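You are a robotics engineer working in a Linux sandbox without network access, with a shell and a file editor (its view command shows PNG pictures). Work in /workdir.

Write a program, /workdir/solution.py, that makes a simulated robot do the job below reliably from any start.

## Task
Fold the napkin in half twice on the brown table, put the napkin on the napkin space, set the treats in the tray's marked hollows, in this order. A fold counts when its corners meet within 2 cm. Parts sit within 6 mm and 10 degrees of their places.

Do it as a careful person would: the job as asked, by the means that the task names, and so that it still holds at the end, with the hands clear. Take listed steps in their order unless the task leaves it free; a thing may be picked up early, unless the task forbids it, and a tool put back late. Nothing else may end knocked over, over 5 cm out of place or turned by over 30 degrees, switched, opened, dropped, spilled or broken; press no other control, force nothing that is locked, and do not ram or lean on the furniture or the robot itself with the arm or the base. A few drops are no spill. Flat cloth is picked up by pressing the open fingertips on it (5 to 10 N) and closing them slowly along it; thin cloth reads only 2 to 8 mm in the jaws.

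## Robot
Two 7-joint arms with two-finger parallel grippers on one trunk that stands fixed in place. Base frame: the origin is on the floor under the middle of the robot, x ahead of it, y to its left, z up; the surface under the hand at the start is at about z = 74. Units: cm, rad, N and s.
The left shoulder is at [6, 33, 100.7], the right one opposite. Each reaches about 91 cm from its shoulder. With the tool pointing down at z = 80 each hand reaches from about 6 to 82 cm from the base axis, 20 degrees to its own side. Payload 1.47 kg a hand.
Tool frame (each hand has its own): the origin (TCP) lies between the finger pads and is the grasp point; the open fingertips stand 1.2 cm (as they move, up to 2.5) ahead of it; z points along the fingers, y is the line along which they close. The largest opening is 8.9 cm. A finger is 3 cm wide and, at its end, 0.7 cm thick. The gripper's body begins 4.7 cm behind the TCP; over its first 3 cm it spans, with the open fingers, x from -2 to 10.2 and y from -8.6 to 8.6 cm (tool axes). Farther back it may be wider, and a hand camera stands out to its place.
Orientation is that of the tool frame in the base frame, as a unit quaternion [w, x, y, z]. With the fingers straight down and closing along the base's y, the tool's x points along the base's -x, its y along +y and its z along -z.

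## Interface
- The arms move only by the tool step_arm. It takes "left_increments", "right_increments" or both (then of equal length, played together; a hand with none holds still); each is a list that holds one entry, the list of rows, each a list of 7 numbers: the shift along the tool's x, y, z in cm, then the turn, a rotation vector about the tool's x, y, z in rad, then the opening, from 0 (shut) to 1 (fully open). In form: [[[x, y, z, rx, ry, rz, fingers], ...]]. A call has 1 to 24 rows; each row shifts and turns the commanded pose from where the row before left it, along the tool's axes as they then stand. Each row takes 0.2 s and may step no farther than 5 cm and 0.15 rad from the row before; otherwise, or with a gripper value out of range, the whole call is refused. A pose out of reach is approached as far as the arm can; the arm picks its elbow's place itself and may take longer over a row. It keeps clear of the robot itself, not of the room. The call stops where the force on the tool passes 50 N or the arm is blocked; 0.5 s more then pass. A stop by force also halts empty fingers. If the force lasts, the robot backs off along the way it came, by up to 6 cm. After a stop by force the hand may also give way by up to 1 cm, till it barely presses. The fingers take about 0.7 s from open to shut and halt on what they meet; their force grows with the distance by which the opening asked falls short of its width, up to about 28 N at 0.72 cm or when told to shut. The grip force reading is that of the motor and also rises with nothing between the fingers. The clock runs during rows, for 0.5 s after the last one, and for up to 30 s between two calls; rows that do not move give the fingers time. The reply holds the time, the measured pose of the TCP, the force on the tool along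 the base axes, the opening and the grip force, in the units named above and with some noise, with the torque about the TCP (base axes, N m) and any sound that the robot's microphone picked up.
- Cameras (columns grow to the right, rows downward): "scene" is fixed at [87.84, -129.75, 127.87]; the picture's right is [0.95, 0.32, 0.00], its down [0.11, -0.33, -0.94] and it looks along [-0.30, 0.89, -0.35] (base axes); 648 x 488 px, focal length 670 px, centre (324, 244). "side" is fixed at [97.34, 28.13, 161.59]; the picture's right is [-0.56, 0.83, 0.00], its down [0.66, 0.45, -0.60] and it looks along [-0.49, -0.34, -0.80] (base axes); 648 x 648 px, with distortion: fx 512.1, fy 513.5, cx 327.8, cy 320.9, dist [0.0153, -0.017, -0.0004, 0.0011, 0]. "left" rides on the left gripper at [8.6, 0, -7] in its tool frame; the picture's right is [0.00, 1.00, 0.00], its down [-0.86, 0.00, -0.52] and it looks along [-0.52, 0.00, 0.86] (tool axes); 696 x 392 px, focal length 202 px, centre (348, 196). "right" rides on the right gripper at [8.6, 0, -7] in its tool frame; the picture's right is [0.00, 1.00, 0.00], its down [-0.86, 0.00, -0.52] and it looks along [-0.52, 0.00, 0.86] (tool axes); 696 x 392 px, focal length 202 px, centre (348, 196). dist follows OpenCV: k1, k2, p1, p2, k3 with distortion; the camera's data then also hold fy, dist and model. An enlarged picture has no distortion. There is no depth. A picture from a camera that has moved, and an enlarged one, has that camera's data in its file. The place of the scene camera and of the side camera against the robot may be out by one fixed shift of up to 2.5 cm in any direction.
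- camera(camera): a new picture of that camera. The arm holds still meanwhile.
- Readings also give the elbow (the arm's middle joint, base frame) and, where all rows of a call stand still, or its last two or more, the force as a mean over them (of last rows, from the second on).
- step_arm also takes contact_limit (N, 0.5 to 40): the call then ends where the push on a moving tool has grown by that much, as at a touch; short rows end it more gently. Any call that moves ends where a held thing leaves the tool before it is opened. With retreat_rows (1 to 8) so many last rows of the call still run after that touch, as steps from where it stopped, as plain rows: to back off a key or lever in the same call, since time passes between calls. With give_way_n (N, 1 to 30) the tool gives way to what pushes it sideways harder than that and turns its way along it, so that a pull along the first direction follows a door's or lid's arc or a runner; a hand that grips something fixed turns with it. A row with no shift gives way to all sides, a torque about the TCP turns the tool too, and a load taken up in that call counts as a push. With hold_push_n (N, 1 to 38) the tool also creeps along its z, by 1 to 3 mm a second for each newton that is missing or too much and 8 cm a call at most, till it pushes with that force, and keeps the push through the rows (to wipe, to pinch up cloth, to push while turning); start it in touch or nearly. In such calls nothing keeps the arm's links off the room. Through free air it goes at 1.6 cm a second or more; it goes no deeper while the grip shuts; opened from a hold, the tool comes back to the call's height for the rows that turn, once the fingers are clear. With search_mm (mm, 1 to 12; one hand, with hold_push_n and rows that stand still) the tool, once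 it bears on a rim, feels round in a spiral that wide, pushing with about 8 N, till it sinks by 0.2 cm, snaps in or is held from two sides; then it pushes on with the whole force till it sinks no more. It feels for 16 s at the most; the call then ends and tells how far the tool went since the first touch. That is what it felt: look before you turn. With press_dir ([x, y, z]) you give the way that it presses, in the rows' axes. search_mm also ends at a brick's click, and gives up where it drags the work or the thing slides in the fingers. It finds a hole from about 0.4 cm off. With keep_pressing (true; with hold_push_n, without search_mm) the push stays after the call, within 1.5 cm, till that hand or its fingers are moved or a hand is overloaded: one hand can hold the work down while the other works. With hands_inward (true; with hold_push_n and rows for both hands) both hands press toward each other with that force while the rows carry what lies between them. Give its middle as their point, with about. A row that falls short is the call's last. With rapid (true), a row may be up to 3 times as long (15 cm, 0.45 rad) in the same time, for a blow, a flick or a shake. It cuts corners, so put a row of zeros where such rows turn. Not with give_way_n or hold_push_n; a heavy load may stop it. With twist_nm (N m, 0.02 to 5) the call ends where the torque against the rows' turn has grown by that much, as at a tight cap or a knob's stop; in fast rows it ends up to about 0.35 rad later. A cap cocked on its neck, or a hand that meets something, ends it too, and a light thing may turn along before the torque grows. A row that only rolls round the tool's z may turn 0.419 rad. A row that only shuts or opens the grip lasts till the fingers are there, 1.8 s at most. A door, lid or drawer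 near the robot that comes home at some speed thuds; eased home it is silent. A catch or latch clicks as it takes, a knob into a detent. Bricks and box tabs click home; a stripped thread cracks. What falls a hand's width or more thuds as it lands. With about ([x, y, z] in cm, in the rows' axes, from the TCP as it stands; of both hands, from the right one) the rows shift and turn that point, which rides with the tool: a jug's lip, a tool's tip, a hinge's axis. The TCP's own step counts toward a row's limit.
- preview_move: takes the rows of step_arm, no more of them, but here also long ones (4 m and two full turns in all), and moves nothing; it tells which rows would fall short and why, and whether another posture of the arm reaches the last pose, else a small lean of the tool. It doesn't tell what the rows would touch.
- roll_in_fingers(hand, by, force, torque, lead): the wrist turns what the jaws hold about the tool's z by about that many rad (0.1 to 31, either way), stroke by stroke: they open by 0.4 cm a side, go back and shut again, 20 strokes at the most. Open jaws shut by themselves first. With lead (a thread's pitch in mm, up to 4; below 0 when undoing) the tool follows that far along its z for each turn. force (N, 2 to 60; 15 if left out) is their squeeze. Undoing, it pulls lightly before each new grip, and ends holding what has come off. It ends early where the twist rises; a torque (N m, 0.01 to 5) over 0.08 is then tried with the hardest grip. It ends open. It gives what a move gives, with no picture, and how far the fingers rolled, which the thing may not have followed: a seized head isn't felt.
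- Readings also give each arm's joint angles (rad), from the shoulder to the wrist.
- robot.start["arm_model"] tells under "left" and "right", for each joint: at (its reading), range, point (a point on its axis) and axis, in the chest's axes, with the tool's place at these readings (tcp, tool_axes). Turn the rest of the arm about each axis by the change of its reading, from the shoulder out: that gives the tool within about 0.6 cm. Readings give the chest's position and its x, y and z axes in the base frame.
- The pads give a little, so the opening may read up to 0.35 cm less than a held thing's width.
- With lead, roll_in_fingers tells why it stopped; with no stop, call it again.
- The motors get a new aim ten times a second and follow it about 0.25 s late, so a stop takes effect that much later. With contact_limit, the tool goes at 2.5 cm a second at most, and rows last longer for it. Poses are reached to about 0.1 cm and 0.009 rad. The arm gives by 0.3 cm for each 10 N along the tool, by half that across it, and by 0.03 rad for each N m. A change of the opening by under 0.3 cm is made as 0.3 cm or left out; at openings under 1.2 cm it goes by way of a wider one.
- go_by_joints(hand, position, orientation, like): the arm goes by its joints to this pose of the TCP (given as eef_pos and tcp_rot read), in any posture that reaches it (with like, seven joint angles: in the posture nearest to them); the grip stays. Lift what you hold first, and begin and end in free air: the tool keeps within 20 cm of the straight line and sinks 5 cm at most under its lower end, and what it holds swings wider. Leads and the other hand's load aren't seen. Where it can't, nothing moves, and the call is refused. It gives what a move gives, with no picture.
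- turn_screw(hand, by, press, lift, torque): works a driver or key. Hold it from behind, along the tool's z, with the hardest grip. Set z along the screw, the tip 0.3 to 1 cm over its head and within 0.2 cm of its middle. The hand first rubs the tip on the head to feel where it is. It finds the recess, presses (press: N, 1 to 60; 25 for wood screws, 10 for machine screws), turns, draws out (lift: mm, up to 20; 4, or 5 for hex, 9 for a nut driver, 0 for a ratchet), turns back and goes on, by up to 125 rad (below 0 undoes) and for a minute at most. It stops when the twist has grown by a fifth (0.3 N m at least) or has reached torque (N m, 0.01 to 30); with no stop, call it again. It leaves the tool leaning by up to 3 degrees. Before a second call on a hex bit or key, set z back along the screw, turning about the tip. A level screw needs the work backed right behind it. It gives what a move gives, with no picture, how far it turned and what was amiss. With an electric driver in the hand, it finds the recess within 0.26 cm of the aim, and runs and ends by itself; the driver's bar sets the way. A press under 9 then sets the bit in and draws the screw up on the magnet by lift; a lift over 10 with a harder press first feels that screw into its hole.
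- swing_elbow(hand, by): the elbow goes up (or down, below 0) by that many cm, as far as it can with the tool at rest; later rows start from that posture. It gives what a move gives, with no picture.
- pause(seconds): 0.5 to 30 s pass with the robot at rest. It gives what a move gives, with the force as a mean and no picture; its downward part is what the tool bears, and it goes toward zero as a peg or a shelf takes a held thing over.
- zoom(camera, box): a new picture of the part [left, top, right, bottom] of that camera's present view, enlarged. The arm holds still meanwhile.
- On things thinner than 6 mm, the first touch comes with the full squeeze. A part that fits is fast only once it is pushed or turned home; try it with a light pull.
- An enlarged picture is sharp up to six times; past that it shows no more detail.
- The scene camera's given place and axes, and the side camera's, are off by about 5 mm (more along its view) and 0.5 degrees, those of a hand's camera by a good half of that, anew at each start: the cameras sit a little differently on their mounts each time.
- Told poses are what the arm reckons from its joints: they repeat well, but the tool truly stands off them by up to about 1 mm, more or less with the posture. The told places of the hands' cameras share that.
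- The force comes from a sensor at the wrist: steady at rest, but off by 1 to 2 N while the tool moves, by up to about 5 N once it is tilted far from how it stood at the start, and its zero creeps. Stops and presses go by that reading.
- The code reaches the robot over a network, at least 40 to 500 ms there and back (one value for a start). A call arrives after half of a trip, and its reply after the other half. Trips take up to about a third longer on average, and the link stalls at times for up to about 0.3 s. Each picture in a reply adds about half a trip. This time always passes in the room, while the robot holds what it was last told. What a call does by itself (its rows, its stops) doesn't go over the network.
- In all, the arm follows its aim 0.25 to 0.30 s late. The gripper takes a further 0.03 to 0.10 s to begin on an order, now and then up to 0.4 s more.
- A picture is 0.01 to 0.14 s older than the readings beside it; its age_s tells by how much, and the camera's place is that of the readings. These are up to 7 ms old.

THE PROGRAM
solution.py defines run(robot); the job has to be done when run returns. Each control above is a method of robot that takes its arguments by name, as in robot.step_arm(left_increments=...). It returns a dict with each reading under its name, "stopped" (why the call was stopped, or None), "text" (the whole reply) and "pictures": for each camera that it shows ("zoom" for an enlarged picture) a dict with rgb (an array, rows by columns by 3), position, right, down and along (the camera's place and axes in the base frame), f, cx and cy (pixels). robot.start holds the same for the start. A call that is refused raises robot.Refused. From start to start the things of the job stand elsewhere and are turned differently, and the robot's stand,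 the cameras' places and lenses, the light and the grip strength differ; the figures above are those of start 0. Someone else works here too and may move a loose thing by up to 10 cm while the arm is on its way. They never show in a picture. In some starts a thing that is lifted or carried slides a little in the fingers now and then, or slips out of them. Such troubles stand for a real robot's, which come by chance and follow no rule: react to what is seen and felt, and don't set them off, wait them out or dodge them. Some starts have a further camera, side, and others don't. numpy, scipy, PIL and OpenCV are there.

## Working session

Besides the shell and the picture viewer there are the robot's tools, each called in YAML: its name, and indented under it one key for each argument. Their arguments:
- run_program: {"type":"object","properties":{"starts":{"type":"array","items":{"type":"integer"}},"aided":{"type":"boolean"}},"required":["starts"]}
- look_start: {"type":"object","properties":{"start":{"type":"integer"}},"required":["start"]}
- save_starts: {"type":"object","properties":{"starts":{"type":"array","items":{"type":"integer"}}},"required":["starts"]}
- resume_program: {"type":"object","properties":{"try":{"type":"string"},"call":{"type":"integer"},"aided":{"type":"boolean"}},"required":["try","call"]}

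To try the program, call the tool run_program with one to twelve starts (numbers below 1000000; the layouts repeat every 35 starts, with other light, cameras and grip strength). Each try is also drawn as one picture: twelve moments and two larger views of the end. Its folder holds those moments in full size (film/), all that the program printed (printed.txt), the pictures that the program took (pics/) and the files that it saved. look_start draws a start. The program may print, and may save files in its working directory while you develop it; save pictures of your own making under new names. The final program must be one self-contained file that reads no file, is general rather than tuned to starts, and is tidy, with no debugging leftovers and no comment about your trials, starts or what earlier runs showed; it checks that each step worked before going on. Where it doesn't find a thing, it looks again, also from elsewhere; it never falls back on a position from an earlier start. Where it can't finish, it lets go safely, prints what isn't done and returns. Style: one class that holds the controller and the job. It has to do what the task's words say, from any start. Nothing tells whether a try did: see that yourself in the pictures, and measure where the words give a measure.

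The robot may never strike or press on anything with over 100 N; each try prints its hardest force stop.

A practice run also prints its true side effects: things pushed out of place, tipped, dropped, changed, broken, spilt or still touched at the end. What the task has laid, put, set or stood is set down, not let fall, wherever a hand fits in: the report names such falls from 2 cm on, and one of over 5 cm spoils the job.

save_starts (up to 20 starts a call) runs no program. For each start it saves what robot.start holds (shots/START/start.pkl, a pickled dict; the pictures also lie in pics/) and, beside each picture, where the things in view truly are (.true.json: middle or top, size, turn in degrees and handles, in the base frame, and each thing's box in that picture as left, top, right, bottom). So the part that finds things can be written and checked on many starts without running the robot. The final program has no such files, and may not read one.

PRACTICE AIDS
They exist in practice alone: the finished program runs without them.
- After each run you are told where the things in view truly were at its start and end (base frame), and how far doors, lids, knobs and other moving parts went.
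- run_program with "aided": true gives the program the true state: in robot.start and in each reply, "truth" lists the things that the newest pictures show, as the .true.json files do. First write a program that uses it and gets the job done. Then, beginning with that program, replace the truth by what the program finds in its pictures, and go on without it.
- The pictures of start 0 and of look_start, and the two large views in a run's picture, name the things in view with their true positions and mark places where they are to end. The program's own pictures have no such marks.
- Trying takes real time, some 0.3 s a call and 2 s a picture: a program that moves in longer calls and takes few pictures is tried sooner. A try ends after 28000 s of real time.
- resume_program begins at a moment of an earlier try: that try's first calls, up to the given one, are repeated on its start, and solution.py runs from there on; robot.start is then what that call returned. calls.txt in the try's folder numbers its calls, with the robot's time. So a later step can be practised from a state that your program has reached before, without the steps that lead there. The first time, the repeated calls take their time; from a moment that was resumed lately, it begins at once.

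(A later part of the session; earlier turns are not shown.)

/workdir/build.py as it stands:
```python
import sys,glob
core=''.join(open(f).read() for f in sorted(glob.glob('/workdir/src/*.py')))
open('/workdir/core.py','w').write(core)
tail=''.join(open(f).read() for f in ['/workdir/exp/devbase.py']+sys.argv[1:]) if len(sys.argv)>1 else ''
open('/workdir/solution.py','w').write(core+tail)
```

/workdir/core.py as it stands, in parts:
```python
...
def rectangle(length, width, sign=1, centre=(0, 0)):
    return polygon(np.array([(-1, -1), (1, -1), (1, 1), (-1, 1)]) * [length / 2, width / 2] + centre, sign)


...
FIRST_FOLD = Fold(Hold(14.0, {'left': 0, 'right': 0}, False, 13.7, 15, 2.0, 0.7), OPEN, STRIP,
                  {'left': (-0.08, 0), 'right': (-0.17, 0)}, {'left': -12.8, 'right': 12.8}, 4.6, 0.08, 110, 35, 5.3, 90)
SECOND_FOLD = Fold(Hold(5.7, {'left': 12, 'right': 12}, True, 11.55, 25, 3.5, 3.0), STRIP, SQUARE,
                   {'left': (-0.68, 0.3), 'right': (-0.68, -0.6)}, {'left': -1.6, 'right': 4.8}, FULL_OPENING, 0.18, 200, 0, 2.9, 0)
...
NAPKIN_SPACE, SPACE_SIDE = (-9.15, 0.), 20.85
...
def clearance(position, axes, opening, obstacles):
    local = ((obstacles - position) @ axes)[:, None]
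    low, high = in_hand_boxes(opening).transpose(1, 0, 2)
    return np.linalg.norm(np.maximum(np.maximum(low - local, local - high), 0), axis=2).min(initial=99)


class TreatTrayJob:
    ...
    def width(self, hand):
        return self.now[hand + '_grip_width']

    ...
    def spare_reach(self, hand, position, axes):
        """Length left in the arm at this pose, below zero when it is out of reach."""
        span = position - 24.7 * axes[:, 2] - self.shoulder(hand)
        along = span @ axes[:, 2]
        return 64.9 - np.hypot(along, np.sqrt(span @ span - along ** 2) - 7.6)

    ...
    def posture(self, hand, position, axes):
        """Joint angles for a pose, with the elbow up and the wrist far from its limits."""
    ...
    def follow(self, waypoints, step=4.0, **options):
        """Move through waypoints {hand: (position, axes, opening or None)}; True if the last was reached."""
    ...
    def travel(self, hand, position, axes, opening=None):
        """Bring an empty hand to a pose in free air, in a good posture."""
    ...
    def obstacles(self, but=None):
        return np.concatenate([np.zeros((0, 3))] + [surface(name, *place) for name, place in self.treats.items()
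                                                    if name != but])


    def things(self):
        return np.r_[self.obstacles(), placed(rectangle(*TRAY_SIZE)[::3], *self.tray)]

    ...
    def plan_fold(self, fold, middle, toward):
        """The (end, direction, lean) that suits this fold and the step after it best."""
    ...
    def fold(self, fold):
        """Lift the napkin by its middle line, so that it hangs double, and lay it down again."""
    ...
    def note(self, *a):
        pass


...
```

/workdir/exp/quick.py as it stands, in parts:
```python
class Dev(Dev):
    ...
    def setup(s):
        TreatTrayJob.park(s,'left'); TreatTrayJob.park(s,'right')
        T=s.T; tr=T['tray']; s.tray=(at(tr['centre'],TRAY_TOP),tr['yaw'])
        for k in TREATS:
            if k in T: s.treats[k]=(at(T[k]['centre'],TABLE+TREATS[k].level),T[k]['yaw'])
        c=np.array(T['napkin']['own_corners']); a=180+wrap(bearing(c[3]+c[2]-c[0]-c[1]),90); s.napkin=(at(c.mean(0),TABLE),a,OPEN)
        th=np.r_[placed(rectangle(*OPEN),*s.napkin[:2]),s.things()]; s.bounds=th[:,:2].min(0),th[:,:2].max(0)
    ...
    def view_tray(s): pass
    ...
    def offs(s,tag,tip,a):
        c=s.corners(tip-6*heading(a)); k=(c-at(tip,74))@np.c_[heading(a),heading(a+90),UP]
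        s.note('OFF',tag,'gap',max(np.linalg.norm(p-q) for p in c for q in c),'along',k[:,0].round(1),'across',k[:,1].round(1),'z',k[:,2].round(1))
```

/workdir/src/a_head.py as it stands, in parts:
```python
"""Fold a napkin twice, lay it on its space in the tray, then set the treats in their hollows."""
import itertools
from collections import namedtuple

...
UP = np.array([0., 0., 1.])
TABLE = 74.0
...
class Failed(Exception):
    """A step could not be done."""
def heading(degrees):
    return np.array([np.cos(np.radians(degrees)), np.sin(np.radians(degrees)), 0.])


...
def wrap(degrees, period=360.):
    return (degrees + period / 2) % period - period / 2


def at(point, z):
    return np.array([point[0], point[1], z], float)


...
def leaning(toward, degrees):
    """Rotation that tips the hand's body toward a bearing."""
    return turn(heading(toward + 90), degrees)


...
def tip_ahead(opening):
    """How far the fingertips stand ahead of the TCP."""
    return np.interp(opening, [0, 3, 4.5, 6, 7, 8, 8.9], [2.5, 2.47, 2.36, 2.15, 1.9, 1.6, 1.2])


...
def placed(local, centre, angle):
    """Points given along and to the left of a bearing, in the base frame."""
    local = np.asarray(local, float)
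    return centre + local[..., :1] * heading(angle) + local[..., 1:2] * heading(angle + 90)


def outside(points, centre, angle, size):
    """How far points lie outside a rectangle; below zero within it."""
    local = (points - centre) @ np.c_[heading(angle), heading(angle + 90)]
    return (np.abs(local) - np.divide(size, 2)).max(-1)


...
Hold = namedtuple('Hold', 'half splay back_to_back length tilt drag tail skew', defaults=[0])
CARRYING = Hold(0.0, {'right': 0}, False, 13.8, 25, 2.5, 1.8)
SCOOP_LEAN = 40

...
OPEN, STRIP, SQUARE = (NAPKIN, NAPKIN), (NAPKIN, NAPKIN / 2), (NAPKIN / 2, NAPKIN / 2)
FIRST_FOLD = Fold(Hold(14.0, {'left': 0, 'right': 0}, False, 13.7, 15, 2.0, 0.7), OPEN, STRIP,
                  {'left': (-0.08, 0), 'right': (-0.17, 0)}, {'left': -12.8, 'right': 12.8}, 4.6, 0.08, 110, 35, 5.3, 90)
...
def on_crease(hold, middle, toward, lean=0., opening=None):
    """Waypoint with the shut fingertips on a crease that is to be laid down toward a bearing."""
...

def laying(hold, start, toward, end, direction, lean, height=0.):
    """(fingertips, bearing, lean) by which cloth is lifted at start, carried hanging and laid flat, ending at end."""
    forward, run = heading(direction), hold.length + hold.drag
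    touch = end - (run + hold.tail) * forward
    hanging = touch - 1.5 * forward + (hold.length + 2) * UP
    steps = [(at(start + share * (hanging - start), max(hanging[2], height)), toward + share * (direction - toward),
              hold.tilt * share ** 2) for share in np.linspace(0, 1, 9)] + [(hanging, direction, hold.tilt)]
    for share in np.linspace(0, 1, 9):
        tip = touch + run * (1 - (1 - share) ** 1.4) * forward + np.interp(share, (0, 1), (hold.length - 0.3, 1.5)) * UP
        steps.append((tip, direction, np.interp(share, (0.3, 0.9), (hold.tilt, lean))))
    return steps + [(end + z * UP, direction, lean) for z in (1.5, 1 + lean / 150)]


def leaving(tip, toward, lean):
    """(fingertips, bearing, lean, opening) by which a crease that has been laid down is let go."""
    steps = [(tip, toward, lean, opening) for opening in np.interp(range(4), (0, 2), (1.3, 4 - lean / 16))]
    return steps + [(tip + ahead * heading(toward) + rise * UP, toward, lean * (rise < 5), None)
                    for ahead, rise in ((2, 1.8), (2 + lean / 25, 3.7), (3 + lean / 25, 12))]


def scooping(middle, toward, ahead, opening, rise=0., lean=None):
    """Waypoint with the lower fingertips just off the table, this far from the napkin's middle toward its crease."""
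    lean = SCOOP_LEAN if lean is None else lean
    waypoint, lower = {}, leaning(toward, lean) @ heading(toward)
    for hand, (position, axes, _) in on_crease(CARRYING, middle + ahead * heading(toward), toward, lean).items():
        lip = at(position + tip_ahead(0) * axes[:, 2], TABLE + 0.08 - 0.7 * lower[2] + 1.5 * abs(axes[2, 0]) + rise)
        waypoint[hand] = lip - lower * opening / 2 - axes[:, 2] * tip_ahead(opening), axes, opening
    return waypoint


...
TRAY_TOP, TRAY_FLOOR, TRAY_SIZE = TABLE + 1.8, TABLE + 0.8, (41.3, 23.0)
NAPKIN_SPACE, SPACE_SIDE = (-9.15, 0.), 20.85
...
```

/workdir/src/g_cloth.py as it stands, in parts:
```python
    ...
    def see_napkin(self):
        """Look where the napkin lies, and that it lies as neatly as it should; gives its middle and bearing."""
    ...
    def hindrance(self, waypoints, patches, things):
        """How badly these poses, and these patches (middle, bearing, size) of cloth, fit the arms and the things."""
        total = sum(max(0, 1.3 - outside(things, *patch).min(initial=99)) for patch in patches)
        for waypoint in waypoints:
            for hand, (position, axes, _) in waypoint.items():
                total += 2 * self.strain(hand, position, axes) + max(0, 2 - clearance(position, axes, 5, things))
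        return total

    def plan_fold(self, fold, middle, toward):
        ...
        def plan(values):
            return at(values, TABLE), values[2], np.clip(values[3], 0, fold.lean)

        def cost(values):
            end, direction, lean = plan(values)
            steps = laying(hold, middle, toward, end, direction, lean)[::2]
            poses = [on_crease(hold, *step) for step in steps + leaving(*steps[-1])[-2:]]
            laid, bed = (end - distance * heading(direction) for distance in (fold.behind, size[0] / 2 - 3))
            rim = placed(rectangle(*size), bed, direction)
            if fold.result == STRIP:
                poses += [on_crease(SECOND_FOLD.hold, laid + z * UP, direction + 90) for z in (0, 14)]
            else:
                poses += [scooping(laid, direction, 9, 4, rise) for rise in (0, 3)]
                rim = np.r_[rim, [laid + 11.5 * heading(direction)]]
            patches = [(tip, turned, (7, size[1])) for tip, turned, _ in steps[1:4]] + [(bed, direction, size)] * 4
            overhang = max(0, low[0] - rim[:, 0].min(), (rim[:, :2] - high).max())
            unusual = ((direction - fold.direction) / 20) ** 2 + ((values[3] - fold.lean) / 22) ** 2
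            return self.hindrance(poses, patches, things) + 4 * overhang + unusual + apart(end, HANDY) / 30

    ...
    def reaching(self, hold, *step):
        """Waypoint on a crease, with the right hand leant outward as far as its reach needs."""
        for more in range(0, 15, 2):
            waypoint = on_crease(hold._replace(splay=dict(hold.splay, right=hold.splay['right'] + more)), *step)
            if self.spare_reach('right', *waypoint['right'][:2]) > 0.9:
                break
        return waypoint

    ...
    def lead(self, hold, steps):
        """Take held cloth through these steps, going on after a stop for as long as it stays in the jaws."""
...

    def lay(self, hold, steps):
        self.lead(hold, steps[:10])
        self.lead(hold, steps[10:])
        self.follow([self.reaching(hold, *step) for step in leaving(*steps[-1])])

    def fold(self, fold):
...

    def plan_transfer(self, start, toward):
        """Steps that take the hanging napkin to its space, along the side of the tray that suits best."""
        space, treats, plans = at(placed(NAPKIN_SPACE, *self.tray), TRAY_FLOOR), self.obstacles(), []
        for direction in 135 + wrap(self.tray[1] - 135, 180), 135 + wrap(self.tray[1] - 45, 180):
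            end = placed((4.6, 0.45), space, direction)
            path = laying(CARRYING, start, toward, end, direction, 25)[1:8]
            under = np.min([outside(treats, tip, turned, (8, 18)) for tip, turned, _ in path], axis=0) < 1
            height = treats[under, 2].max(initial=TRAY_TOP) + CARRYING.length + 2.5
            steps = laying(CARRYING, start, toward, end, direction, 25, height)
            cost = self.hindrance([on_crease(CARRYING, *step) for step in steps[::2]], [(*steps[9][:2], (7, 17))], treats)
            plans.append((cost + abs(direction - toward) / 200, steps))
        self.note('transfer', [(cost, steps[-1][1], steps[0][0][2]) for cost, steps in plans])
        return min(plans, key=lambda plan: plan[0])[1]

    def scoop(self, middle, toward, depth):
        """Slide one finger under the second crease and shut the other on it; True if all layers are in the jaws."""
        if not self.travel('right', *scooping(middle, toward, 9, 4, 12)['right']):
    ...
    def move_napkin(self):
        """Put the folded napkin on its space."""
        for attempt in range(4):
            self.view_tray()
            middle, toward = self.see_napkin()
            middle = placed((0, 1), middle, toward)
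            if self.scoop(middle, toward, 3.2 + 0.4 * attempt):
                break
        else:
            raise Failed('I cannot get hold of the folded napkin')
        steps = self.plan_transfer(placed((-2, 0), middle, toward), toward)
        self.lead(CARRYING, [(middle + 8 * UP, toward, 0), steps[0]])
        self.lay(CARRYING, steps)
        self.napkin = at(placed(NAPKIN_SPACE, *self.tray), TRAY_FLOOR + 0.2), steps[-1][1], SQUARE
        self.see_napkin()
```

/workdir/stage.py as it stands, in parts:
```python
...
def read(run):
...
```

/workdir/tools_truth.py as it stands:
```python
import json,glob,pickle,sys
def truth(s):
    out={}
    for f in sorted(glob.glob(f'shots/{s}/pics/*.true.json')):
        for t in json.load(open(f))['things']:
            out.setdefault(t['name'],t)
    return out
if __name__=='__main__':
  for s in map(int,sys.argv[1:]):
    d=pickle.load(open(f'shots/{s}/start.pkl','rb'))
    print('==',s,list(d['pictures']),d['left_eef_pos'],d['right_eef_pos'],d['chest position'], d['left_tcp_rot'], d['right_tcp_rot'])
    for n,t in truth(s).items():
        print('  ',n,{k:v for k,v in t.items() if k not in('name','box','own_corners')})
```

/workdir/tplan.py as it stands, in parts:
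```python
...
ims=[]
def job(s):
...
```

```bash
cd /workdir && python - <<'E'
import re
p='src/a_head.py'; s=open(p).read()
s=s.replace("CARRYING = Hold(0.0, {'right': 0}, False, 13.8, 25, 2.5, 1.8)\nSCOOP_LEAN = 40","CARRYING = Hold(0.0, {'right': 0}, True, 13.8, 25, 2.5, 1.8)\nSCOOP_LEAN, SCOOP_ASIDE = 40, 0.7")
s=s.replace("False, 13.7, 15, 2.0, 0.7), OPEN, STRIP,","False, 13.7, 15, 2.0, 0.7, -9), OPEN, STRIP,")
s=s.replace('''def scooping(middle, toward, ahead, opening, rise=0., lean=None):
    """Waypoint with the lower fingertips just off the table, this far from the napkin's middle toward its crease."""
    lean = SCOOP_LEAN if lean is None else lean
    waypoint, lower = {}, leaning(toward, lean) @ heading(toward)
    for hand, (position, axes, _) in on_crease(CARRYING, middle + ahead * heading(toward), toward, lean).items():
        lip = at(position + tip_ahead(0) * axes[:, 2], TABLE + 0.08 - 0.7 * lower[2] + 1.5 * abs(axes[2, 0]) + rise)
        waypoint[hand] = lip - lower * opening / 2 - axes[:, 2] * tip_ahead(opening), axes, opening
    return waypoint
''','''def scooping(middle, toward, ahead, opening, rise=0.):
    """Waypoint with the lower fingertip just off the table, this far from the napkin's middle toward its crease."""
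    axes = on_crease(CARRYING, middle, toward, SCOOP_LEAN)['right'][1]
    lower = leaning(toward, SCOOP_LEAN) @ heading(toward)
    lip = at(middle + ahead * heading(toward), TABLE + 0.08 - 0.7 * lower[2] + rise)
    return {'right': (lip - lower * opening / 2 - axes[:, 2] * tip_ahead(opening), axes, opening)}


def ferrying(start, toward, end, direction, height=0.):
    """Three lists of (fingertips, bearing, lean): scooped cloth is lifted, carried hanging and drawn over a rim to end."""
    rising = [(at(start + ahead * heading(toward), TABLE + z), toward, SCOOP_LEAN)
              for ahead, z in ((0.3, 1.5), (0.3, 4), (-0.5, 7), (-2, 10), (-4, 12.5), (-4.5, 15))]
    sinking = [(at(end - short * heading(direction), TABLE + z), direction, np.interp(short, (5, 13), (28, SCOOP_LEAN)))
               for short, z in ((22, 15), (20.5, 13), (18.5, 11), (16, 8.7), (13, 6.5), (10, 5), (7, 4), (4, 3.1),
                                (2, 2.6), (0, 2.3), (0, 2))]
    first, last = rising[-1][0], sinking[0][0]
    hanging = [(at(first + share * (last - first), max(height, last[2])), toward + share * (direction - toward), SCOOP_LEAN)
               for share in np.linspace(0, 1, 7)]
    return rising, hanging, sinking
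''')
s=s.replace('''    steps = [(at(start + share * (hanging - start), max(hanging[2], height)), toward + share * (direction - toward),
              hold.tilt * share ** 2) for share in np.linspace(0, 1, 9)] + [(hanging, direction, hold.tilt)]
    for share in np.linspace(0, 1, 9):
        tip = touch + run * (1 - (1 - share) ** 1.4) * forward + np.interp(share, (0, 1), (hold.length - 0.3, 1.5)) * UP
        steps.append((tip, direction, np.interp(share, (0.3, 0.9), (hold.tilt, lean))))
    return steps + [(end + z * UP, direction, lean) for z in (1.5, 1 + lean / 150)]
''','''    carried = [(at(start + share * (hanging - start), hanging[2]), toward + share * (direction - toward),
                hold.tilt * share ** 2) for share in np.linspace(0, 1, 9)] + [(hanging, direction, hold.tilt)]
    sinking = [(touch + run * (1 - (1 - share) ** 1.4) * forward + np.interp(share, (0, 1), (hold.length - 0.3, 1.5)) * UP,
                direction, np.interp(share, (0.3, 0.9), (hold.tilt, lean))) for share in np.linspace(0, 1, 9)]
    return carried, sinking + [(end + z * UP, direction, lean) for z in (1.5, 1 + lean / 150)]
''')
s=s.replace('''def laying(hold, start, toward, end, direction, lean, height=0.):
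    """(fingertips, bearing, lean) by which cloth is lifted at start, carried hanging and laid flat, ending at end."""''','''def laying(hold, start, toward, end, direction, lean):
    """Two lists of (fingertips, bearing, lean): cloth is lifted at start and carried hanging, then laid flat up to end."""''')
open(p,'w').write(s)
p='src/g_cloth.py'; s=open(p).read()
s=s.replace("steps = laying(hold, middle, toward, end, direction, lean)[::2]","steps = sum(laying(hold, middle, toward, end, direction, lean), [])[::2]")
s=s.replace('''    def lay(self, hold, steps):
        self.lead(hold, steps[:10])
        self.lead(hold, steps[10:])
        self.follow([self.reaching(hold, *step) for step in leaving(*steps[-1])])
''','''    def lay(self, hold, stages):
        for steps in stages:
            self.lead(hold, steps)
        self.follow([self.reaching(hold, *step) for step in leaving(*stages[-1][-1])])
''')
a=s.index('    def plan_transfer'); b=s.index('    def scoop')
s=s[:a]+'''    def plan_transfer(self, start, toward):
        """Stages that take the scooped napkin to its space, over the side of the tray that suits best."""
        space, treats, plans = placed(NAPKIN_SPACE, *self.tray), self.obstacles(), []
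        for quarter, awkward in (0, 0), (-90, 1), (90, 1), (180, 4):
            direction = toward + wrap(self.tray[1] + quarter - toward)
            end = placed((4.8, SCOOP_ASIDE - 0.8), space, direction)
            path = ferrying(start, toward, end, direction)[1]
            under = np.min([outside(treats, tip - 1.5 * heading(turned), turned, (8, 18)) for tip, turned, _ in path], 0) < 1
            stages = ferrying(start, toward, end, direction, treats[under, 2].max(initial=TABLE) + 16 * under.any())
            poses = [on_crease(CARRYING, *step) for step in sum(stages, [])[::2] + leaving(*stages[-1][-1])[-2:]]
            lane = placed((-15.5, 0), space, direction), direction, (11, 17)
            plans.append((self.hindrance(poses, [lane] * 4, treats) + awkward + abs(direction - toward) / 100, stages))
        self.note('transfer', [(cost, stages[-1][-1][1], stages[1][0][0][2]) for cost, stages in plans])
        return min(plans, key=lambda plan: plan[0])[1]

'''+s[b:]
a=s.index("            middle = placed((0, 1), middle, toward)")
s=s[:a]+'''            middle = placed((0, SCOOP_ASIDE), middle, toward)
            if self.scoop(middle, toward, 3.2 + 0.4 * attempt):
                break
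        else:
            raise Failed('I cannot get hold of the folded napkin')
        stages = self.plan_transfer(placed((4.8, 0), middle, toward), toward)
        self.lay(CARRYING, stages)
        self.napkin = at(placed(NAPKIN_SPACE, *self.tray), TRAY_FLOOR + 0.2), stages[-1][-1][1], SQUARE
        self.see_napkin()

'''
open(p,'w').write(s)
E
cat tplan.py | head -30
```

```text
import core,pickle,numpy as np,time,sys,cv2
from core import *
from tools_truth import truth
np.set_printoptions(precision=1,suppress=True,linewidth=200,legacy='1.25')
N=dict(milk='small milk bottle',pie='mince pie',orange='small orange',apple='small apple',carrot='carrot')
ims=[]
def job(s):
    class R: pass
    R.start=pickle.load(open(f'shots/{s}/start.pkl','rb')); j=core.TreatTrayJob(R); T=truth(s)
    tr=T['wooden treat tray']; j.tray=(at(tr['centre'],TRAY_TOP),tr['yaw'])
    for k,n in N.items():
        if n in T: j.treats[k]=(at(T[n]['centre'],TABLE+TREATS[k].level),T[n]['yaw'])
    c=np.array(T['napkin']['own_corners']); a=180+wrap(bearing(c[3]+c[2]-c[0]-c[1]),90); j.napkin=(at(c.mean(0),TABLE),a,OPEN)
    th=np.r_[placed(rectangle(*OPEN),*j.napkin[:2]),j.things()]; j.bounds=th[:,:2].min(0),th[:,:2].max(0)
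    return j,T
if __name__=='__main__':
  for s in map(int,sys.argv[1:] or range(20)):
    j,T=job(s); out=[]; j.note=lambda *a: out.append(a[1:])
    im=np.full((400,400,3),255,'uint8'); px=lambda P:np.c_[200-np.array(P)[...,1].ravel()*3.2,400-(np.array(P)[...,0].ravel()-5)*4*.8].astype(int)
    def dots(P,c):
        for p in px(P): cv2.circle(im,tuple(map(int,p)),1,c,-1)
    dots(j.things(),(0,0,0)); dots(placed(rectangle(*OPEN),*j.napkin[:2]),(160,160,160))
    tb=T['brown table']; dots(placed(rectangle(*tb['size']),np.array(tb['top']),tb['yaw']),(0,100,200)); t=time.time(); info=[]
    for fold,col in(FIRST_FOLD,(255,0,0)),(SECOND_FOLD,(0,0,255)):
        middle,toward=j.napkin[:2]
        hold=fold.hold; end,d,lean=j.plan_fold(fold,middle,toward)
        st=laying(hold,middle,toward,end,d,lean); W=[on_crease(hold,middle,toward)]+[on_crease(hold,*x) for x in st]
        info.append('sp%d reach %.1f room %.1f'%(hold.splay['right'],min(j.spare_reach(h,*w[h][:2]) for w in W for h in w),min(clearance(*w[h][:2],5,j.things()) for w in W for h in w)))
        for w in W: dots([w[h][0] for h in w],col)
        j.napkin=(end-fold.behind*heading(d),d+fold.quarter,fold.result); dots(placed(rectangle(*fold.result),*j.napkin[:2]),col)
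```

```bash
cd /workdir && python build.py && cat > tplan2.py <<'E'
import sys
import tplan, core as S, numpy as np, cv2
from core import *
from multiprocessing import Pool
def one(s):
    j,T=tplan.job(s); out=[]; j.note=lambda *a: out.append(a[1:]); info=[]
    im=np.full((400,400,3),255,'uint8'); px=lambda P:np.c_[200-np.array(P)[...,1].ravel()*3.2,400-(np.array(P)[...,0].ravel()-5)*3.2].astype(int)
    def dots(P,c):
        for p in px(P): cv2.circle(im,tuple(map(int,p)),1,c,-1)
    dots(j.things(),(0,0,0)); dots(placed(rectangle(*OPEN),*j.napkin[:2]),(160,160,160)); dots(placed(rectangle(SPACE_SIDE,SPACE_SIDE,1,NAPKIN_SPACE),*j.tray),(0,0,0))
    tb=T['brown table']; dots(placed(rectangle(*tb['size']),np.array(tb['top']),tb['yaw']),(0,100,200))
    def rep(W):
        sp=np.array([[j.spare_reach(h,*w[h][:2]) for h in w] for w in W])
        return 'far %.0f near %.0f room %.1f'%(sp.min(),64.9-sp.max(),min(clearance(*w[h][:2],5,j.obstacles() if W is WT else j.things()) for w in W for h in w))
    WT=None
    for fold,col in(FIRST_FOLD,(255,0,0)),(SECOND_FOLD,(0,0,255)):
        middle,toward=j.napkin[:2]; hold=fold.hold; end,d,lean=j.plan_fold(fold,middle,toward)
        st=sum(laying(hold,middle,toward,end,d,lean),[]); W=[j.reaching(hold,middle,toward)]+[j.reaching(hold,*x) for x in st]
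        j.napkin=(end-fold.behind*heading(d),d+fold.quarter,fold.result); dots(placed(rectangle(*fold.result),*j.napkin[:2]),col)
        for w in W: dots([w[h][0] for h in w],col)
        info.append('%.1f %s %s'%(out[-1][0],out[-1][1].round().astype(int),rep(W)))
    m,a=j.napkin[:2]; st=sum(j.plan_transfer(placed((4.8,.7),m,a),a),[]); WT=[j.reaching(CARRYING,*x) for x in st+leaving(*st[-1])]
    for w in WT: dots([w[h][0] for h in w],(0,160,0))
    cv2.putText(im,str(s),(4,102),0,.8,(0,0,0),2)
    return im[80:],' | '.join([str(s)]+info+[rep(WT),' '.join('%.1f/%.0f/%.0f'%x for x in out[-1][0])])
if __name__=='__main__':
    R=Pool(2).map(one,list(map(int,sys.argv[1:])) or range(20)); ims=[r[0] for r in R]
    for r in R: print(r[1])
    ims+=[ims[0]*0]*(-len(ims)%5); cv2.imwrite('v/m.png',np.vstack([np.hstack(ims[i:i+5]) for i in range(0,len(ims),5)]))
E
time python tplan2.py
```

```text
0 | 0.3 [ 50  17 110  36] far 6 near 37 room 11.7 | 0.0 [ 42  12 200   0] far 8 near 26 room 6.3 | far 26 near 32 room 10.7 | 0.7/266/89 21.5/176/94 2.6/356/89 5.1/86/89
1 | 3.6 [ 51  30 108   9] far 3 near 47 room 3.3 | 0.0 [ 42  12 200   0] far 2 near 27 room 4.0 | far 7 near 29 room 0.0 | 20.2/264/93 28.3/174/100 5.1/354/89 5.2/84/93
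2 | 1.2 [ 45  29 111  18] far 4 near 39 room 6.0 | 3.1 [ 44  26 193  -3] far 1 near 28 room 1.2 | far 9 near 36 room 5.1 | 27.6/267/100 7.1/177/98 2.6/357/100 8.7/87/100
3 | 0.4 [ 48  21 112  35] far 4 near 31 room 9.5 | 0.0 [ 42  12 200   0] far 7 near 26 room 3.2 | far 26 near 28 room 9.0 | 0.7/268/89 37.8/178/93 3.2/358/89 5.1/88/89
4 | 0.3 [ 47  19 109  34] far 6 near 38 room 8.6 | 0.0 [ 42  12 200   0] far 9 near 26 room 4.5 | far 26 near 28 room 8.8 | 0.7/270/89 20.7/180/98 2.6/360/89 5.1/90/89
5 | 1.8 [ 57  25 107  13] far 2 near 49 room 5.4 | 0.2 [ 46  11 200   0] far 1 near 31 room 3.9 | far 21 near 37 room 6.9 | 0.7/270/89 28.1/180/92 3.1/360/89 5.1/90/89
6 | 0.8 [ 46  27 111  23] far 3 near 36 room 6.8 | 0.1 [ 41  15 201   0] far 6 near 25 room 2.3 | far 24 near 27 room 8.6 | 1.1/94/93 2.6/364/93 34.0/184/98 4.7/274/93
7 | 0.3 [ 49  17 112  35] far 2 near 38 room 12.4 | 0.0 [ 42  12 200   0] far 8 near 26 room 5.6 | far 26 near 30 room 8.3 | 0.7/273/89 35.4/183/93 2.6/363/89 5.1/93/89
8 | 2.4 [ 46  30 114  18] far 1 near 41 room 11.6 | 0.1 [ 41  14 200   0] far 4 near 25 room 2.4 | far 24 near 29 room 9.5 | 0.7/271/89 16.8/181/93 2.6/361/89 5.1/91/89
9 | 0.1 [ 45  11 109  34] far 8 near 31 room 11.1 | 0.0 [ 42  12 200   0] far 11 near 26 room 4.0 | far 26 near 27 room 6.9 | 0.7/270/89 58.1/180/100 2.7/360/89 5.1/90/89
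10 | 0.5 [ 52  22 113  32] far 1 near 46 room 6.2 | 0.0 [ 43  12 200   0] far 5 near 27 room 2.3 | far 5 near 29 room 2.7 | 17.4/261/93 17.0/171/100 2.5/351/89 5.2/81/93
11 | 0.6 [ 50  24 113  29] far 3 near 45 room 10.1 | 0.0 [ 42  12 200   0] far 5 near 26 room 3.0 | far 9 near 29 room 6.7 | 21.6/272/93 9.9/182/93 2.6/362/93 5.1/92/93
12 | 20.9 [ 48  35 108   1] far 1 near 37 room 6.9 | 3.5 [ 42  23 191  -2] far 1 near 26 room 2.6 | far 15 near 33 room 10.1 | 0.8/271/89 19.3/181/92 2.7/361/89 5.0/91/89
13 | 0.2 [ 47  16 110  33] far 9 near 33 room 9.4 | 0.0 [ 42  12 200   0] far 10 near 26 room 2.7 | far 26 near 27 room 3.8 | 0.7/270/89 53.6/180/100 3.3/360/89 5.1/90/89
14 | 0.3 [ 47  18 108  34] far 6 near 37 room 11.0 | 0.0 [ 42  12 200   0] far 9 near 26 room 4.2 | far 26 near 29 room 7.9 | 0.7/267/89 31.8/177/100 3.8/357/89 5.1/87/89
15 | 0.1 [ 45  11 110  32] far 9 near 27 room 4.7 | 0.1 [ 42   9 198   0] far 12 near 28 room 5.1 | far 25 near 25 room 8.9 | 0.8/277/100 76.7/187/100 4.6/367/89 7.5/97/100
16 | 0.5 [ 49  24 114  32] far 4 near 31 room 11.0 | 0.0 [ 42  12 200   0] far 5 near 26 room 4.4 | far 26 near 29 room 9.5 | 0.6/264/89 24.8/174/94 2.5/354/89 5.2/84/89
17 | 0.3 [ 49  15 111  35] far 6 near 38 room 11.7 | 0.0 [ 42  12 200   0] far 9 near 26 room 4.8 | far 26 near 30 room 10.8 | 0.7/271/89 31.6/181/100 2.6/361/89 5.1/91/89
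18 | 1.3 [ 46  31 119  20] far 3 near 27 room 11.4 | 0.0 [ 41  13 200   0] far 2 near 25 room 2.5 | far 25 near 26 room 10.9 | 0.8/275/89 23.1/185/95 2.7/365/89 5.0/95/89
19 | 0.2 [ 49  13 110  35] far 5 near 39 room 11.3 | 0.0 [ 42  12 200   0] far 9 near 26 room 4.3 | far 26 near 29 room 7.8 | 0.7/271/89 47.6/181/93 3.5/361/89 5.1/91/89
real	0m47.938s
user	1m25.725s
sys	0m0.211s
```

View /workdir/v/m.png

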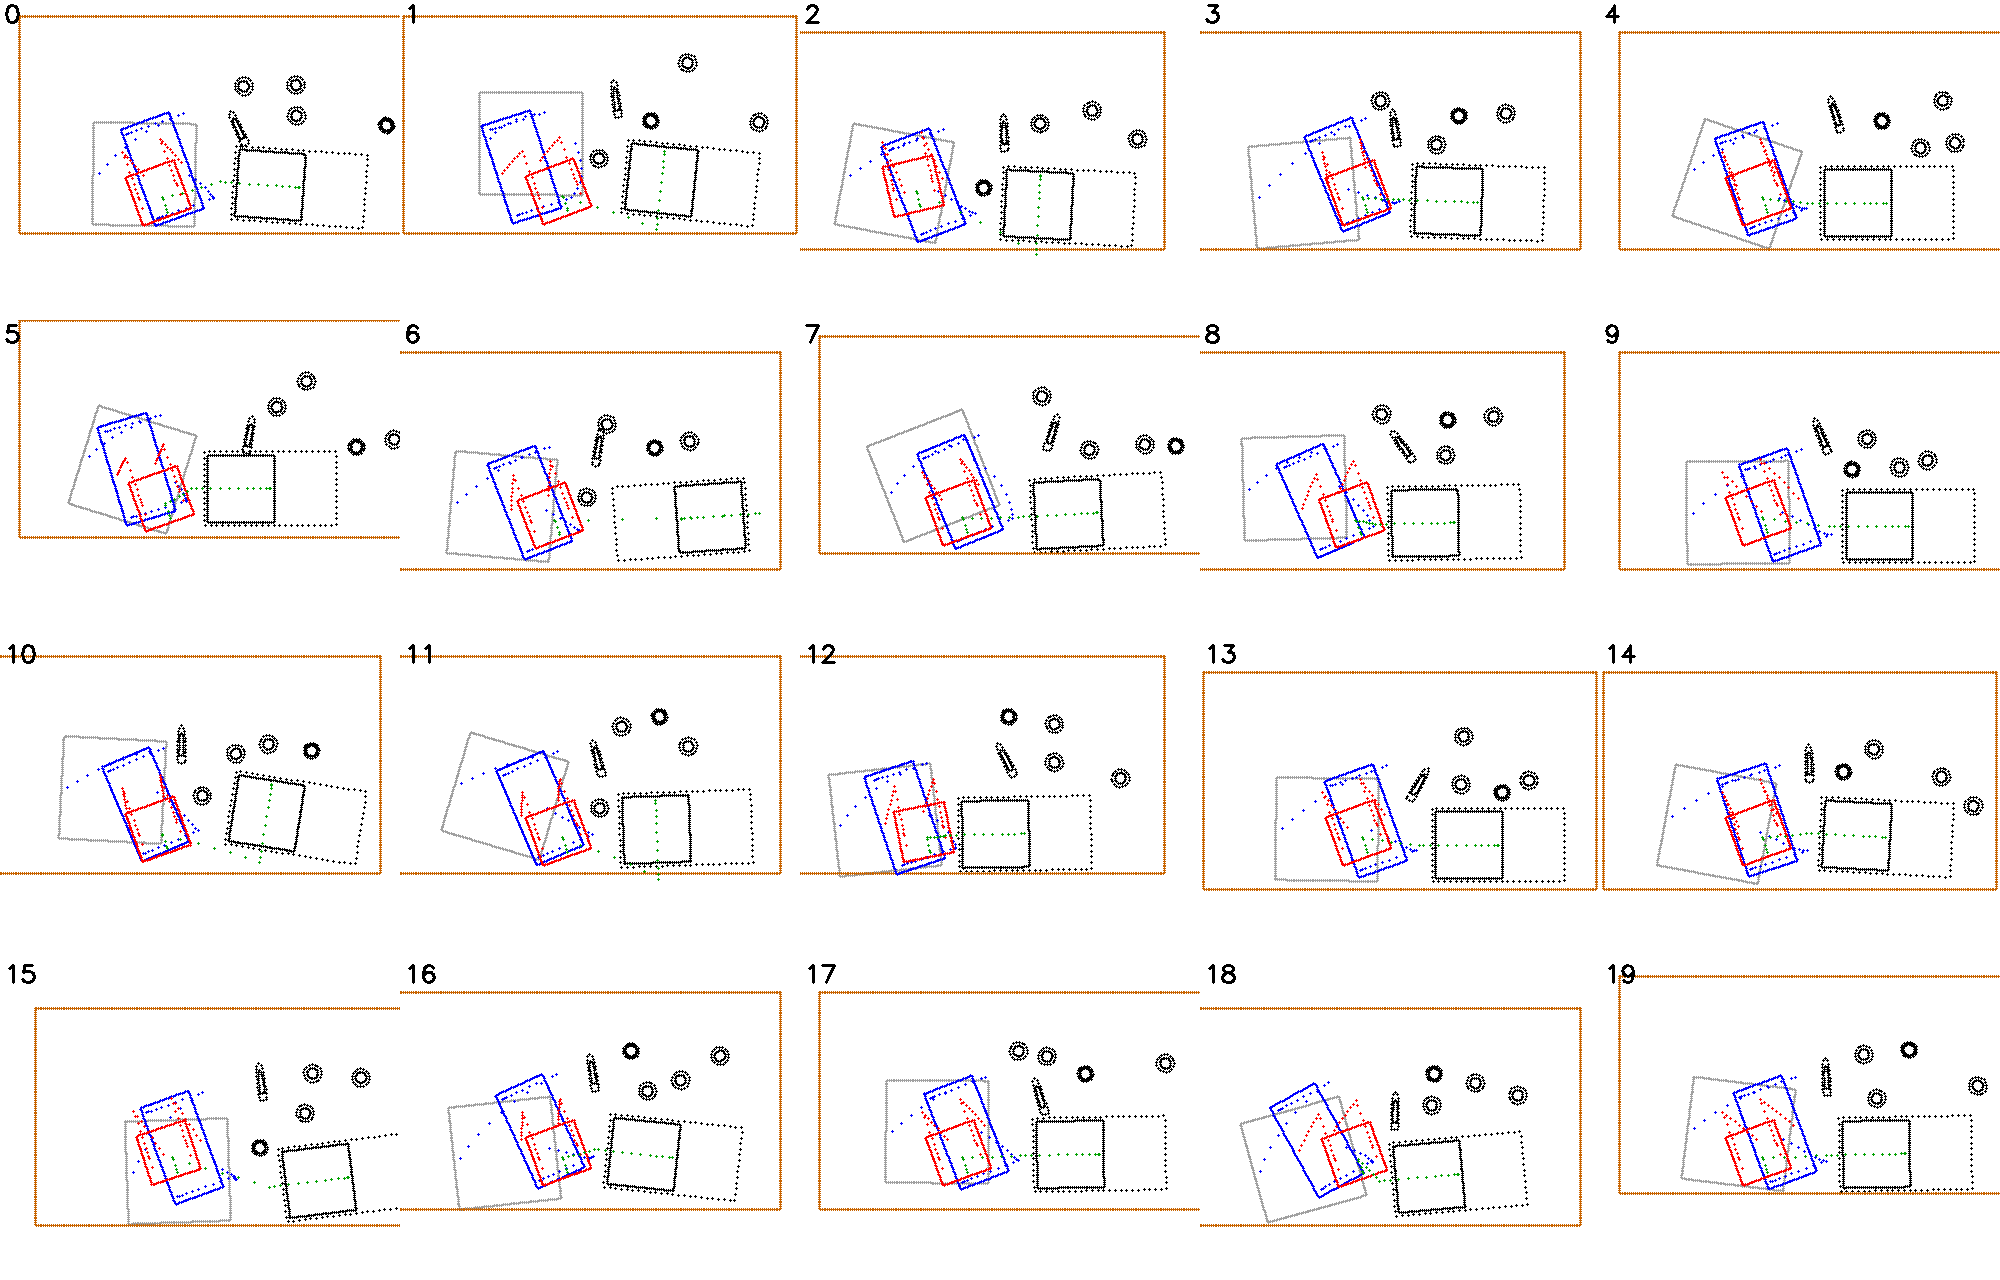

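```bash
cd /workdir && cat > /tmp/q.py <<'E'
import sys; sys.path.insert(0,'/workdir')
import tplan, numpy as np
from core import *
import core
np.set_printoptions(precision=2,suppress=True,linewidth=200)
j,T=tplan.job(1)
print(np.array(j.robot.start['arm_model']['right']['range']).T)
for s,d,btb in (1,354,True),(6,94,False),(6,94,True),(0,266,True):
    j,T=tplan.job(s); space=placed(NAPKIN_SPACE,*j.tray); end=placed((4.8,0),space,d)
    st=sum(ferrying(np.array([37.,10,74]),200,end,d),[])
    print(s,d,btb)
    for x in st[::3]+[st[-1]]:
        w=on_crease(CARRYING._replace(back_to_back=btb),*x)['right']; print(x[0].round(),round(x[1]),j.posture('right',w[0],w[1]))
E
python /tmp/q.py
```

```text
[[-3.05 -2.02 -3.05 -0.05 -3.05 -1.66 -3.05]
 [ 3.05  2.06  3.05  3.16  3.05  3.11  3.05]]
1 354 True
[37. 10. 76.] 200 [-0.71 -1.2   1.99  2.27  1.72  0.33  1.31]
[39. 11. 84.] 200 [-0.69 -1.01  1.81  2.3   1.34  0.35  1.46]
[41. 12. 89.] 200 [-0.71 -0.94  1.7   2.25  1.15  0.41  1.53]
[36. -3. 89.] 277 [ 0.33 -0.2   0.16  2.56  1.04  0.81 -0.39]
[ 32. -17.  89.] 354 [ 0.11  0.08  0.2   2.16  0.25  1.56 -1.24]
[ 35. -18.  85.] 354 [ 0.02  0.24  0.28  2.08  0.2   1.48 -1.24]
[ 44. -19.  79.] 354 [-0.06  0.52  0.34  1.85  0.06  1.37 -1.21]
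[ 52. -19.  77.] 354 [-0.05  0.67  0.32  1.65 -0.04  1.31 -1.2 ]
[ 54. -20.  76.] 354 [-0.04  0.75  0.32  1.54 -0.05  1.34 -1.2 ]
6 94 False
[37. 10. 76.] 200 [ 0.58  0.41  0.48  2.29 -1.8   0.58  0.7 ]
[39. 11. 84.] 200 [ 0.59  0.2   0.42  2.29 -1.45  0.47  0.34]
[41. 12. 89.] 200 [ 0.56  0.14  0.42  2.24 -1.21  0.47  0.08]
[ 43. -20.  89.] 147 [ 0.17 -0.37  0.46  2.7  -0.83  0.68  0.26]
[ 45. -52.  89.] 94 [-0.13 -0.14 -0.    2.49 -0.94  0.89  0.45]
[ 44. -48.  85.] 94 [-0.05 -0.06  0.01  2.52 -0.98  0.88  0.61]
[ 44. -40.  79.] 94 [ 0.11  0.08  0.02  2.52 -0.9   0.83  0.79]
[ 43. -32.  77.] 94 [ 0.22  0.13  0.06  2.5  -0.73  0.77  0.81]
[ 43. -30.  76.] 94 [ 0.27  0.16  0.06  2.48 -0.71  0.78  0.84]
6 94 True
[37. 10. 76.] 200 [-0.71 -1.2   1.99  2.27  1.72  0.33  1.32]
[39. 11. 84.] 200 [-0.69 -1.01  1.81  2.3   1.34  0.35  1.46]
[41. 12. 89.] 200 [-0.71 -0.95  1.7   2.25  1.14  0.41  1.53]
[ 43. -20.  89.] 147 [-0.6  -1.09  1.36  2.71  0.71  0.62  2.29]
[ 45. -52.  89.] 94 [-1.62 -1.13  1.46  2.52  0.7   0.72  2.39]
[ 44. -48.  85.] 94 [-1.55 -1.21  1.57  2.54  0.81  0.75  2.45]
[ 44. -40.  79.] 94 [ 0.65  0.09 -0.52  2.52 -0.86  0.8   2.97]
[ 43. -32.  77.] 94 [ 1.76  0.83 -1.37  2.52  0.56  0.69  2.97]
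[ 43. -30.  76.] 94 [ 1.8   0.91 -1.35  2.48  0.66  0.75  2.97]
0 266 True
[37. 10. 76.] 200 [-0.71 -1.2   1.99  2.27  1.72  0.33  1.31]
[39. 11. 84.] 200 [-0.69 -1.01  1.81  2.3   1.34  0.35  1.46]
[41. 12. 89.] 200 [-0.71 -0.94  1.7   2.25  1.15  0.41  1.53]
[45.  3. 89.] 233 [0.43 0.02 0.45 2.42 1.32 0.03 0.21]
[48. -5. 89.] 266 [ 0.16  0.05  0.21  2.3   1.01  0.75 -0.32]
[48. -8. 85.] 266 [ 0.1   0.1   0.19  2.35  1.07  0.73 -0.48]
[ 48. -17.  79.] 266 [-0.02  0.17  0.16  2.41  1.01  0.7  -0.64]
[ 47. -25.  77.] 266 [-0.11  0.18  0.11  2.44  0.82  0.66 -0.63]
[ 47. -27.  76.] 266 [-0.15  0.2   0.09  2.43  0.81  0.67 -0.67]
```

```bash
cd /workdir && python - <<'E'
p='src/a_head.py'; s=open(p).read()
s=s.replace('''def scooping(middle, toward, ahead, opening, rise=0.):''','''def scooping(hold, middle, toward, ahead, opening, rise=0.):''').replace("axes = on_crease(CARRYING, middle, toward, SCOOP_LEAN)['right'][1]","axes = on_crease(hold, middle, toward, SCOOP_LEAN)['right'][1]")
s=s.replace("def ferrying(start, toward, end, direction, height=0.):","def ferrying(start, toward, end, direction, lean, height=0.):").replace("np.interp(short, (5, 13), (28, SCOOP_LEAN))","np.interp(short, (5, 13), (lean, SCOOP_LEAN))")
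open(p,'w').write(s)
p='src/g_cloth.py'; s=open(p).read()
s=s.replace("scooping(laid, direction, 9, 4, rise)","scooping(CARRYING, laid, direction, 9, 4, rise)")
a=s.index('    def plan_transfer')
s=s[:a]+'''    def plan_transfer(self, middle, toward):
        """The hold and stages that take the folded napkin to its space, over the side of the tray that suits best."""
        space, treats, plans = placed(NAPKIN_SPACE, *self.tray), self.obstacles(), []
        for (quarter, awkward), lean in itertools.product(((0, 0), (-90, 1), (90, 1), (180, 5)), (28, 14)):
            direction = toward + wrap(self.tray[1] + quarter - toward - 20) + 20
            hold = CARRYING._replace(back_to_back=direction > toward)
            trip = placed((4.8, 0), middle, toward), toward, placed((4.8, SCOOP_ASIDE - 0.8), space, direction), direction, lean
            under = np.min([outside(treats, tip - 1.5 * heading(turned), turned, (8, 18))
                            for tip, turned, _ in ferrying(*trip)[1]], axis=0) < 1
            stages = ferrying(*trip, treats[under, 2].max(initial=0) + 16)
            poses = [on_crease(hold, *step) for step in sum(stages, [])[::2] + leaving(*stages[-1][-1])[-4:]]
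            lane = placed((-15.5, 0), space, direction), direction, (11, 17)
            cost = self.hindrance(poses, [lane] * 4, treats) + awkward + abs(direction - toward) / 100 - lean / 14
            plans.append((cost, hold, stages))
        self.note('transfer', [(cost, stages[-1][-1][1], stages[1][0][0][2]) for cost, _, stages in plans])
        return min(plans, key=lambda plan: plan[0])[1:]

    def scoop(self, hold, middle, toward, depth):
        """Slide one finger under the second crease and shut the other on it; True if all layers are in the jaws."""
        pose = functools.partial(scooping, hold, middle, toward)
        if not self.travel('right', *pose(9, 4, 12)['right']):
            return False
        self.follow([pose(9, 4, rise) for rise in (4, 0)])
        self.follow([pose(8 - depth, opening) for opening in (*np.linspace(4, 0, 9), 0, 0)], step=0.7)
        self.note('scoop', self.width('right'))
        if self.width('right') > 0.175:
            return True
        self.follow([pose(8 - depth, opening) for opening in (1, 2, 3)] + [pose(10, 3, rise) for rise in (0.5, 10)], step=2)
        return False

    def move_napkin(self):
        """Put the folded napkin on its space."""
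        for attempt in range(4):
            self.view_tray()
            middle, toward = self.see_napkin()
            middle = placed((0, SCOOP_ASIDE), middle, toward)
            hold, stages = self.plan_transfer(middle, toward)
            if self.scoop(hold, middle, toward, 3.2 + 0.4 * attempt):
                break
        else:
            raise Failed('I cannot get hold of the folded napkin')
        self.lay(hold, stages)
        self.napkin = at(placed(NAPKIN_SPACE, *self.tray), TRAY_FLOOR + 0.2), stages[-1][-1][1], SQUARE
        self.see_napkin()

'''
open(p,'w').write(s)
p='src/a_head.py'; s=open(p).read()
s=s.replace("import itertools\n","import functools\nimport itertools\n"); open(p,'w').write(s)
p='tplan2.py'; s=open(p).read()
s=s.replace("st=sum(j.plan_transfer(placed((4.8,.7),m,a),a),[]); WT=[j.reaching(CARRYING,*x)","h,st=j.plan_transfer(placed((0,.7),m,a),a); st=sum(st,[]); WT=[j.reaching(h,*x)"); open(p,'w').write(s)
E
python build.py; python tplan2.py 1 2 6 10 11 15 | cut -d'|' -f1,4,5
cat > exp/c2.py <<'E'
class Dev(Dev):
    def park(s,h):
        if s.napkin[2]==SQUARE: TreatTrayJob.park(s,h)
    def lead(s,hold,steps):
        TreatTrayJob.lead(s,hold,steps)
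        if len(hold.splay)==1: s.offs('p',*steps[-1][:2])
    def move_napkin(s):
        super().move_napkin(); d=s.napkin[1]; t=s.T['napkin']
        s.note('landed',(np.array(t['centre'])-placed(NAPKIN_SPACE,*s.tray))@np.c_[heading(d),heading(d+90)],'dir',d,'yaw',t.get('yaw'),'tray',np.array(s.T['tray']['centre'])-s.tray[0])
@guarded
def run(j):
    j.note('VAR',j.start_no%35); j.setup(); j.fold(FIRST_FOLD); j.fold(SECOND_FOLD); j.move_napkin(); print(*j.gaps)
E
python build.py exp/quick.py exp/c2.py
```

```text
1 | far 14 near 29 room 1.7 | 18.2/264/93 19.2/264/93 28.0/174/100 24.7/174/100 7.0/354/89 2.2/354/89 4.2/84/93 5.2/84/93
2 | far 10 near 23 room 5.4 | 25.6/267/100 26.6/267/100 10.3/177/98 0.2/177/98 0.6/357/100 1.6/357/100 11.7/87/100 9.4/87/100
6 | far 24 near 27 room 8.6 | -0.9/94/93 0.1/94/93 0.6/364/93 1.6/364/93 52.5/184/98 25.4/184/98 3.7/274/93 4.7/274/93
10 | far 5 near 29 room 2.7 | 15.4/261/93 16.4/261/93 15.2/171/100 14.9/171/100 0.5/351/89 1.5/351/89 4.2/81/93 5.2/81/93
11 | far 25 near 23 room 9.8 | 19.6/272/93 20.6/272/93 15.5/182/93 0.3/182/93 0.6/362/93 1.6/362/93 4.1/92/93 5.1/92/93
15 | far 25 near 25 room 8.9 | -1.2/277/100 -0.2/277/100 107.0/187/100 82.2/187/100 2.6/367/89 3.6/367/89 6.5/97/100 9.9/97/100
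```

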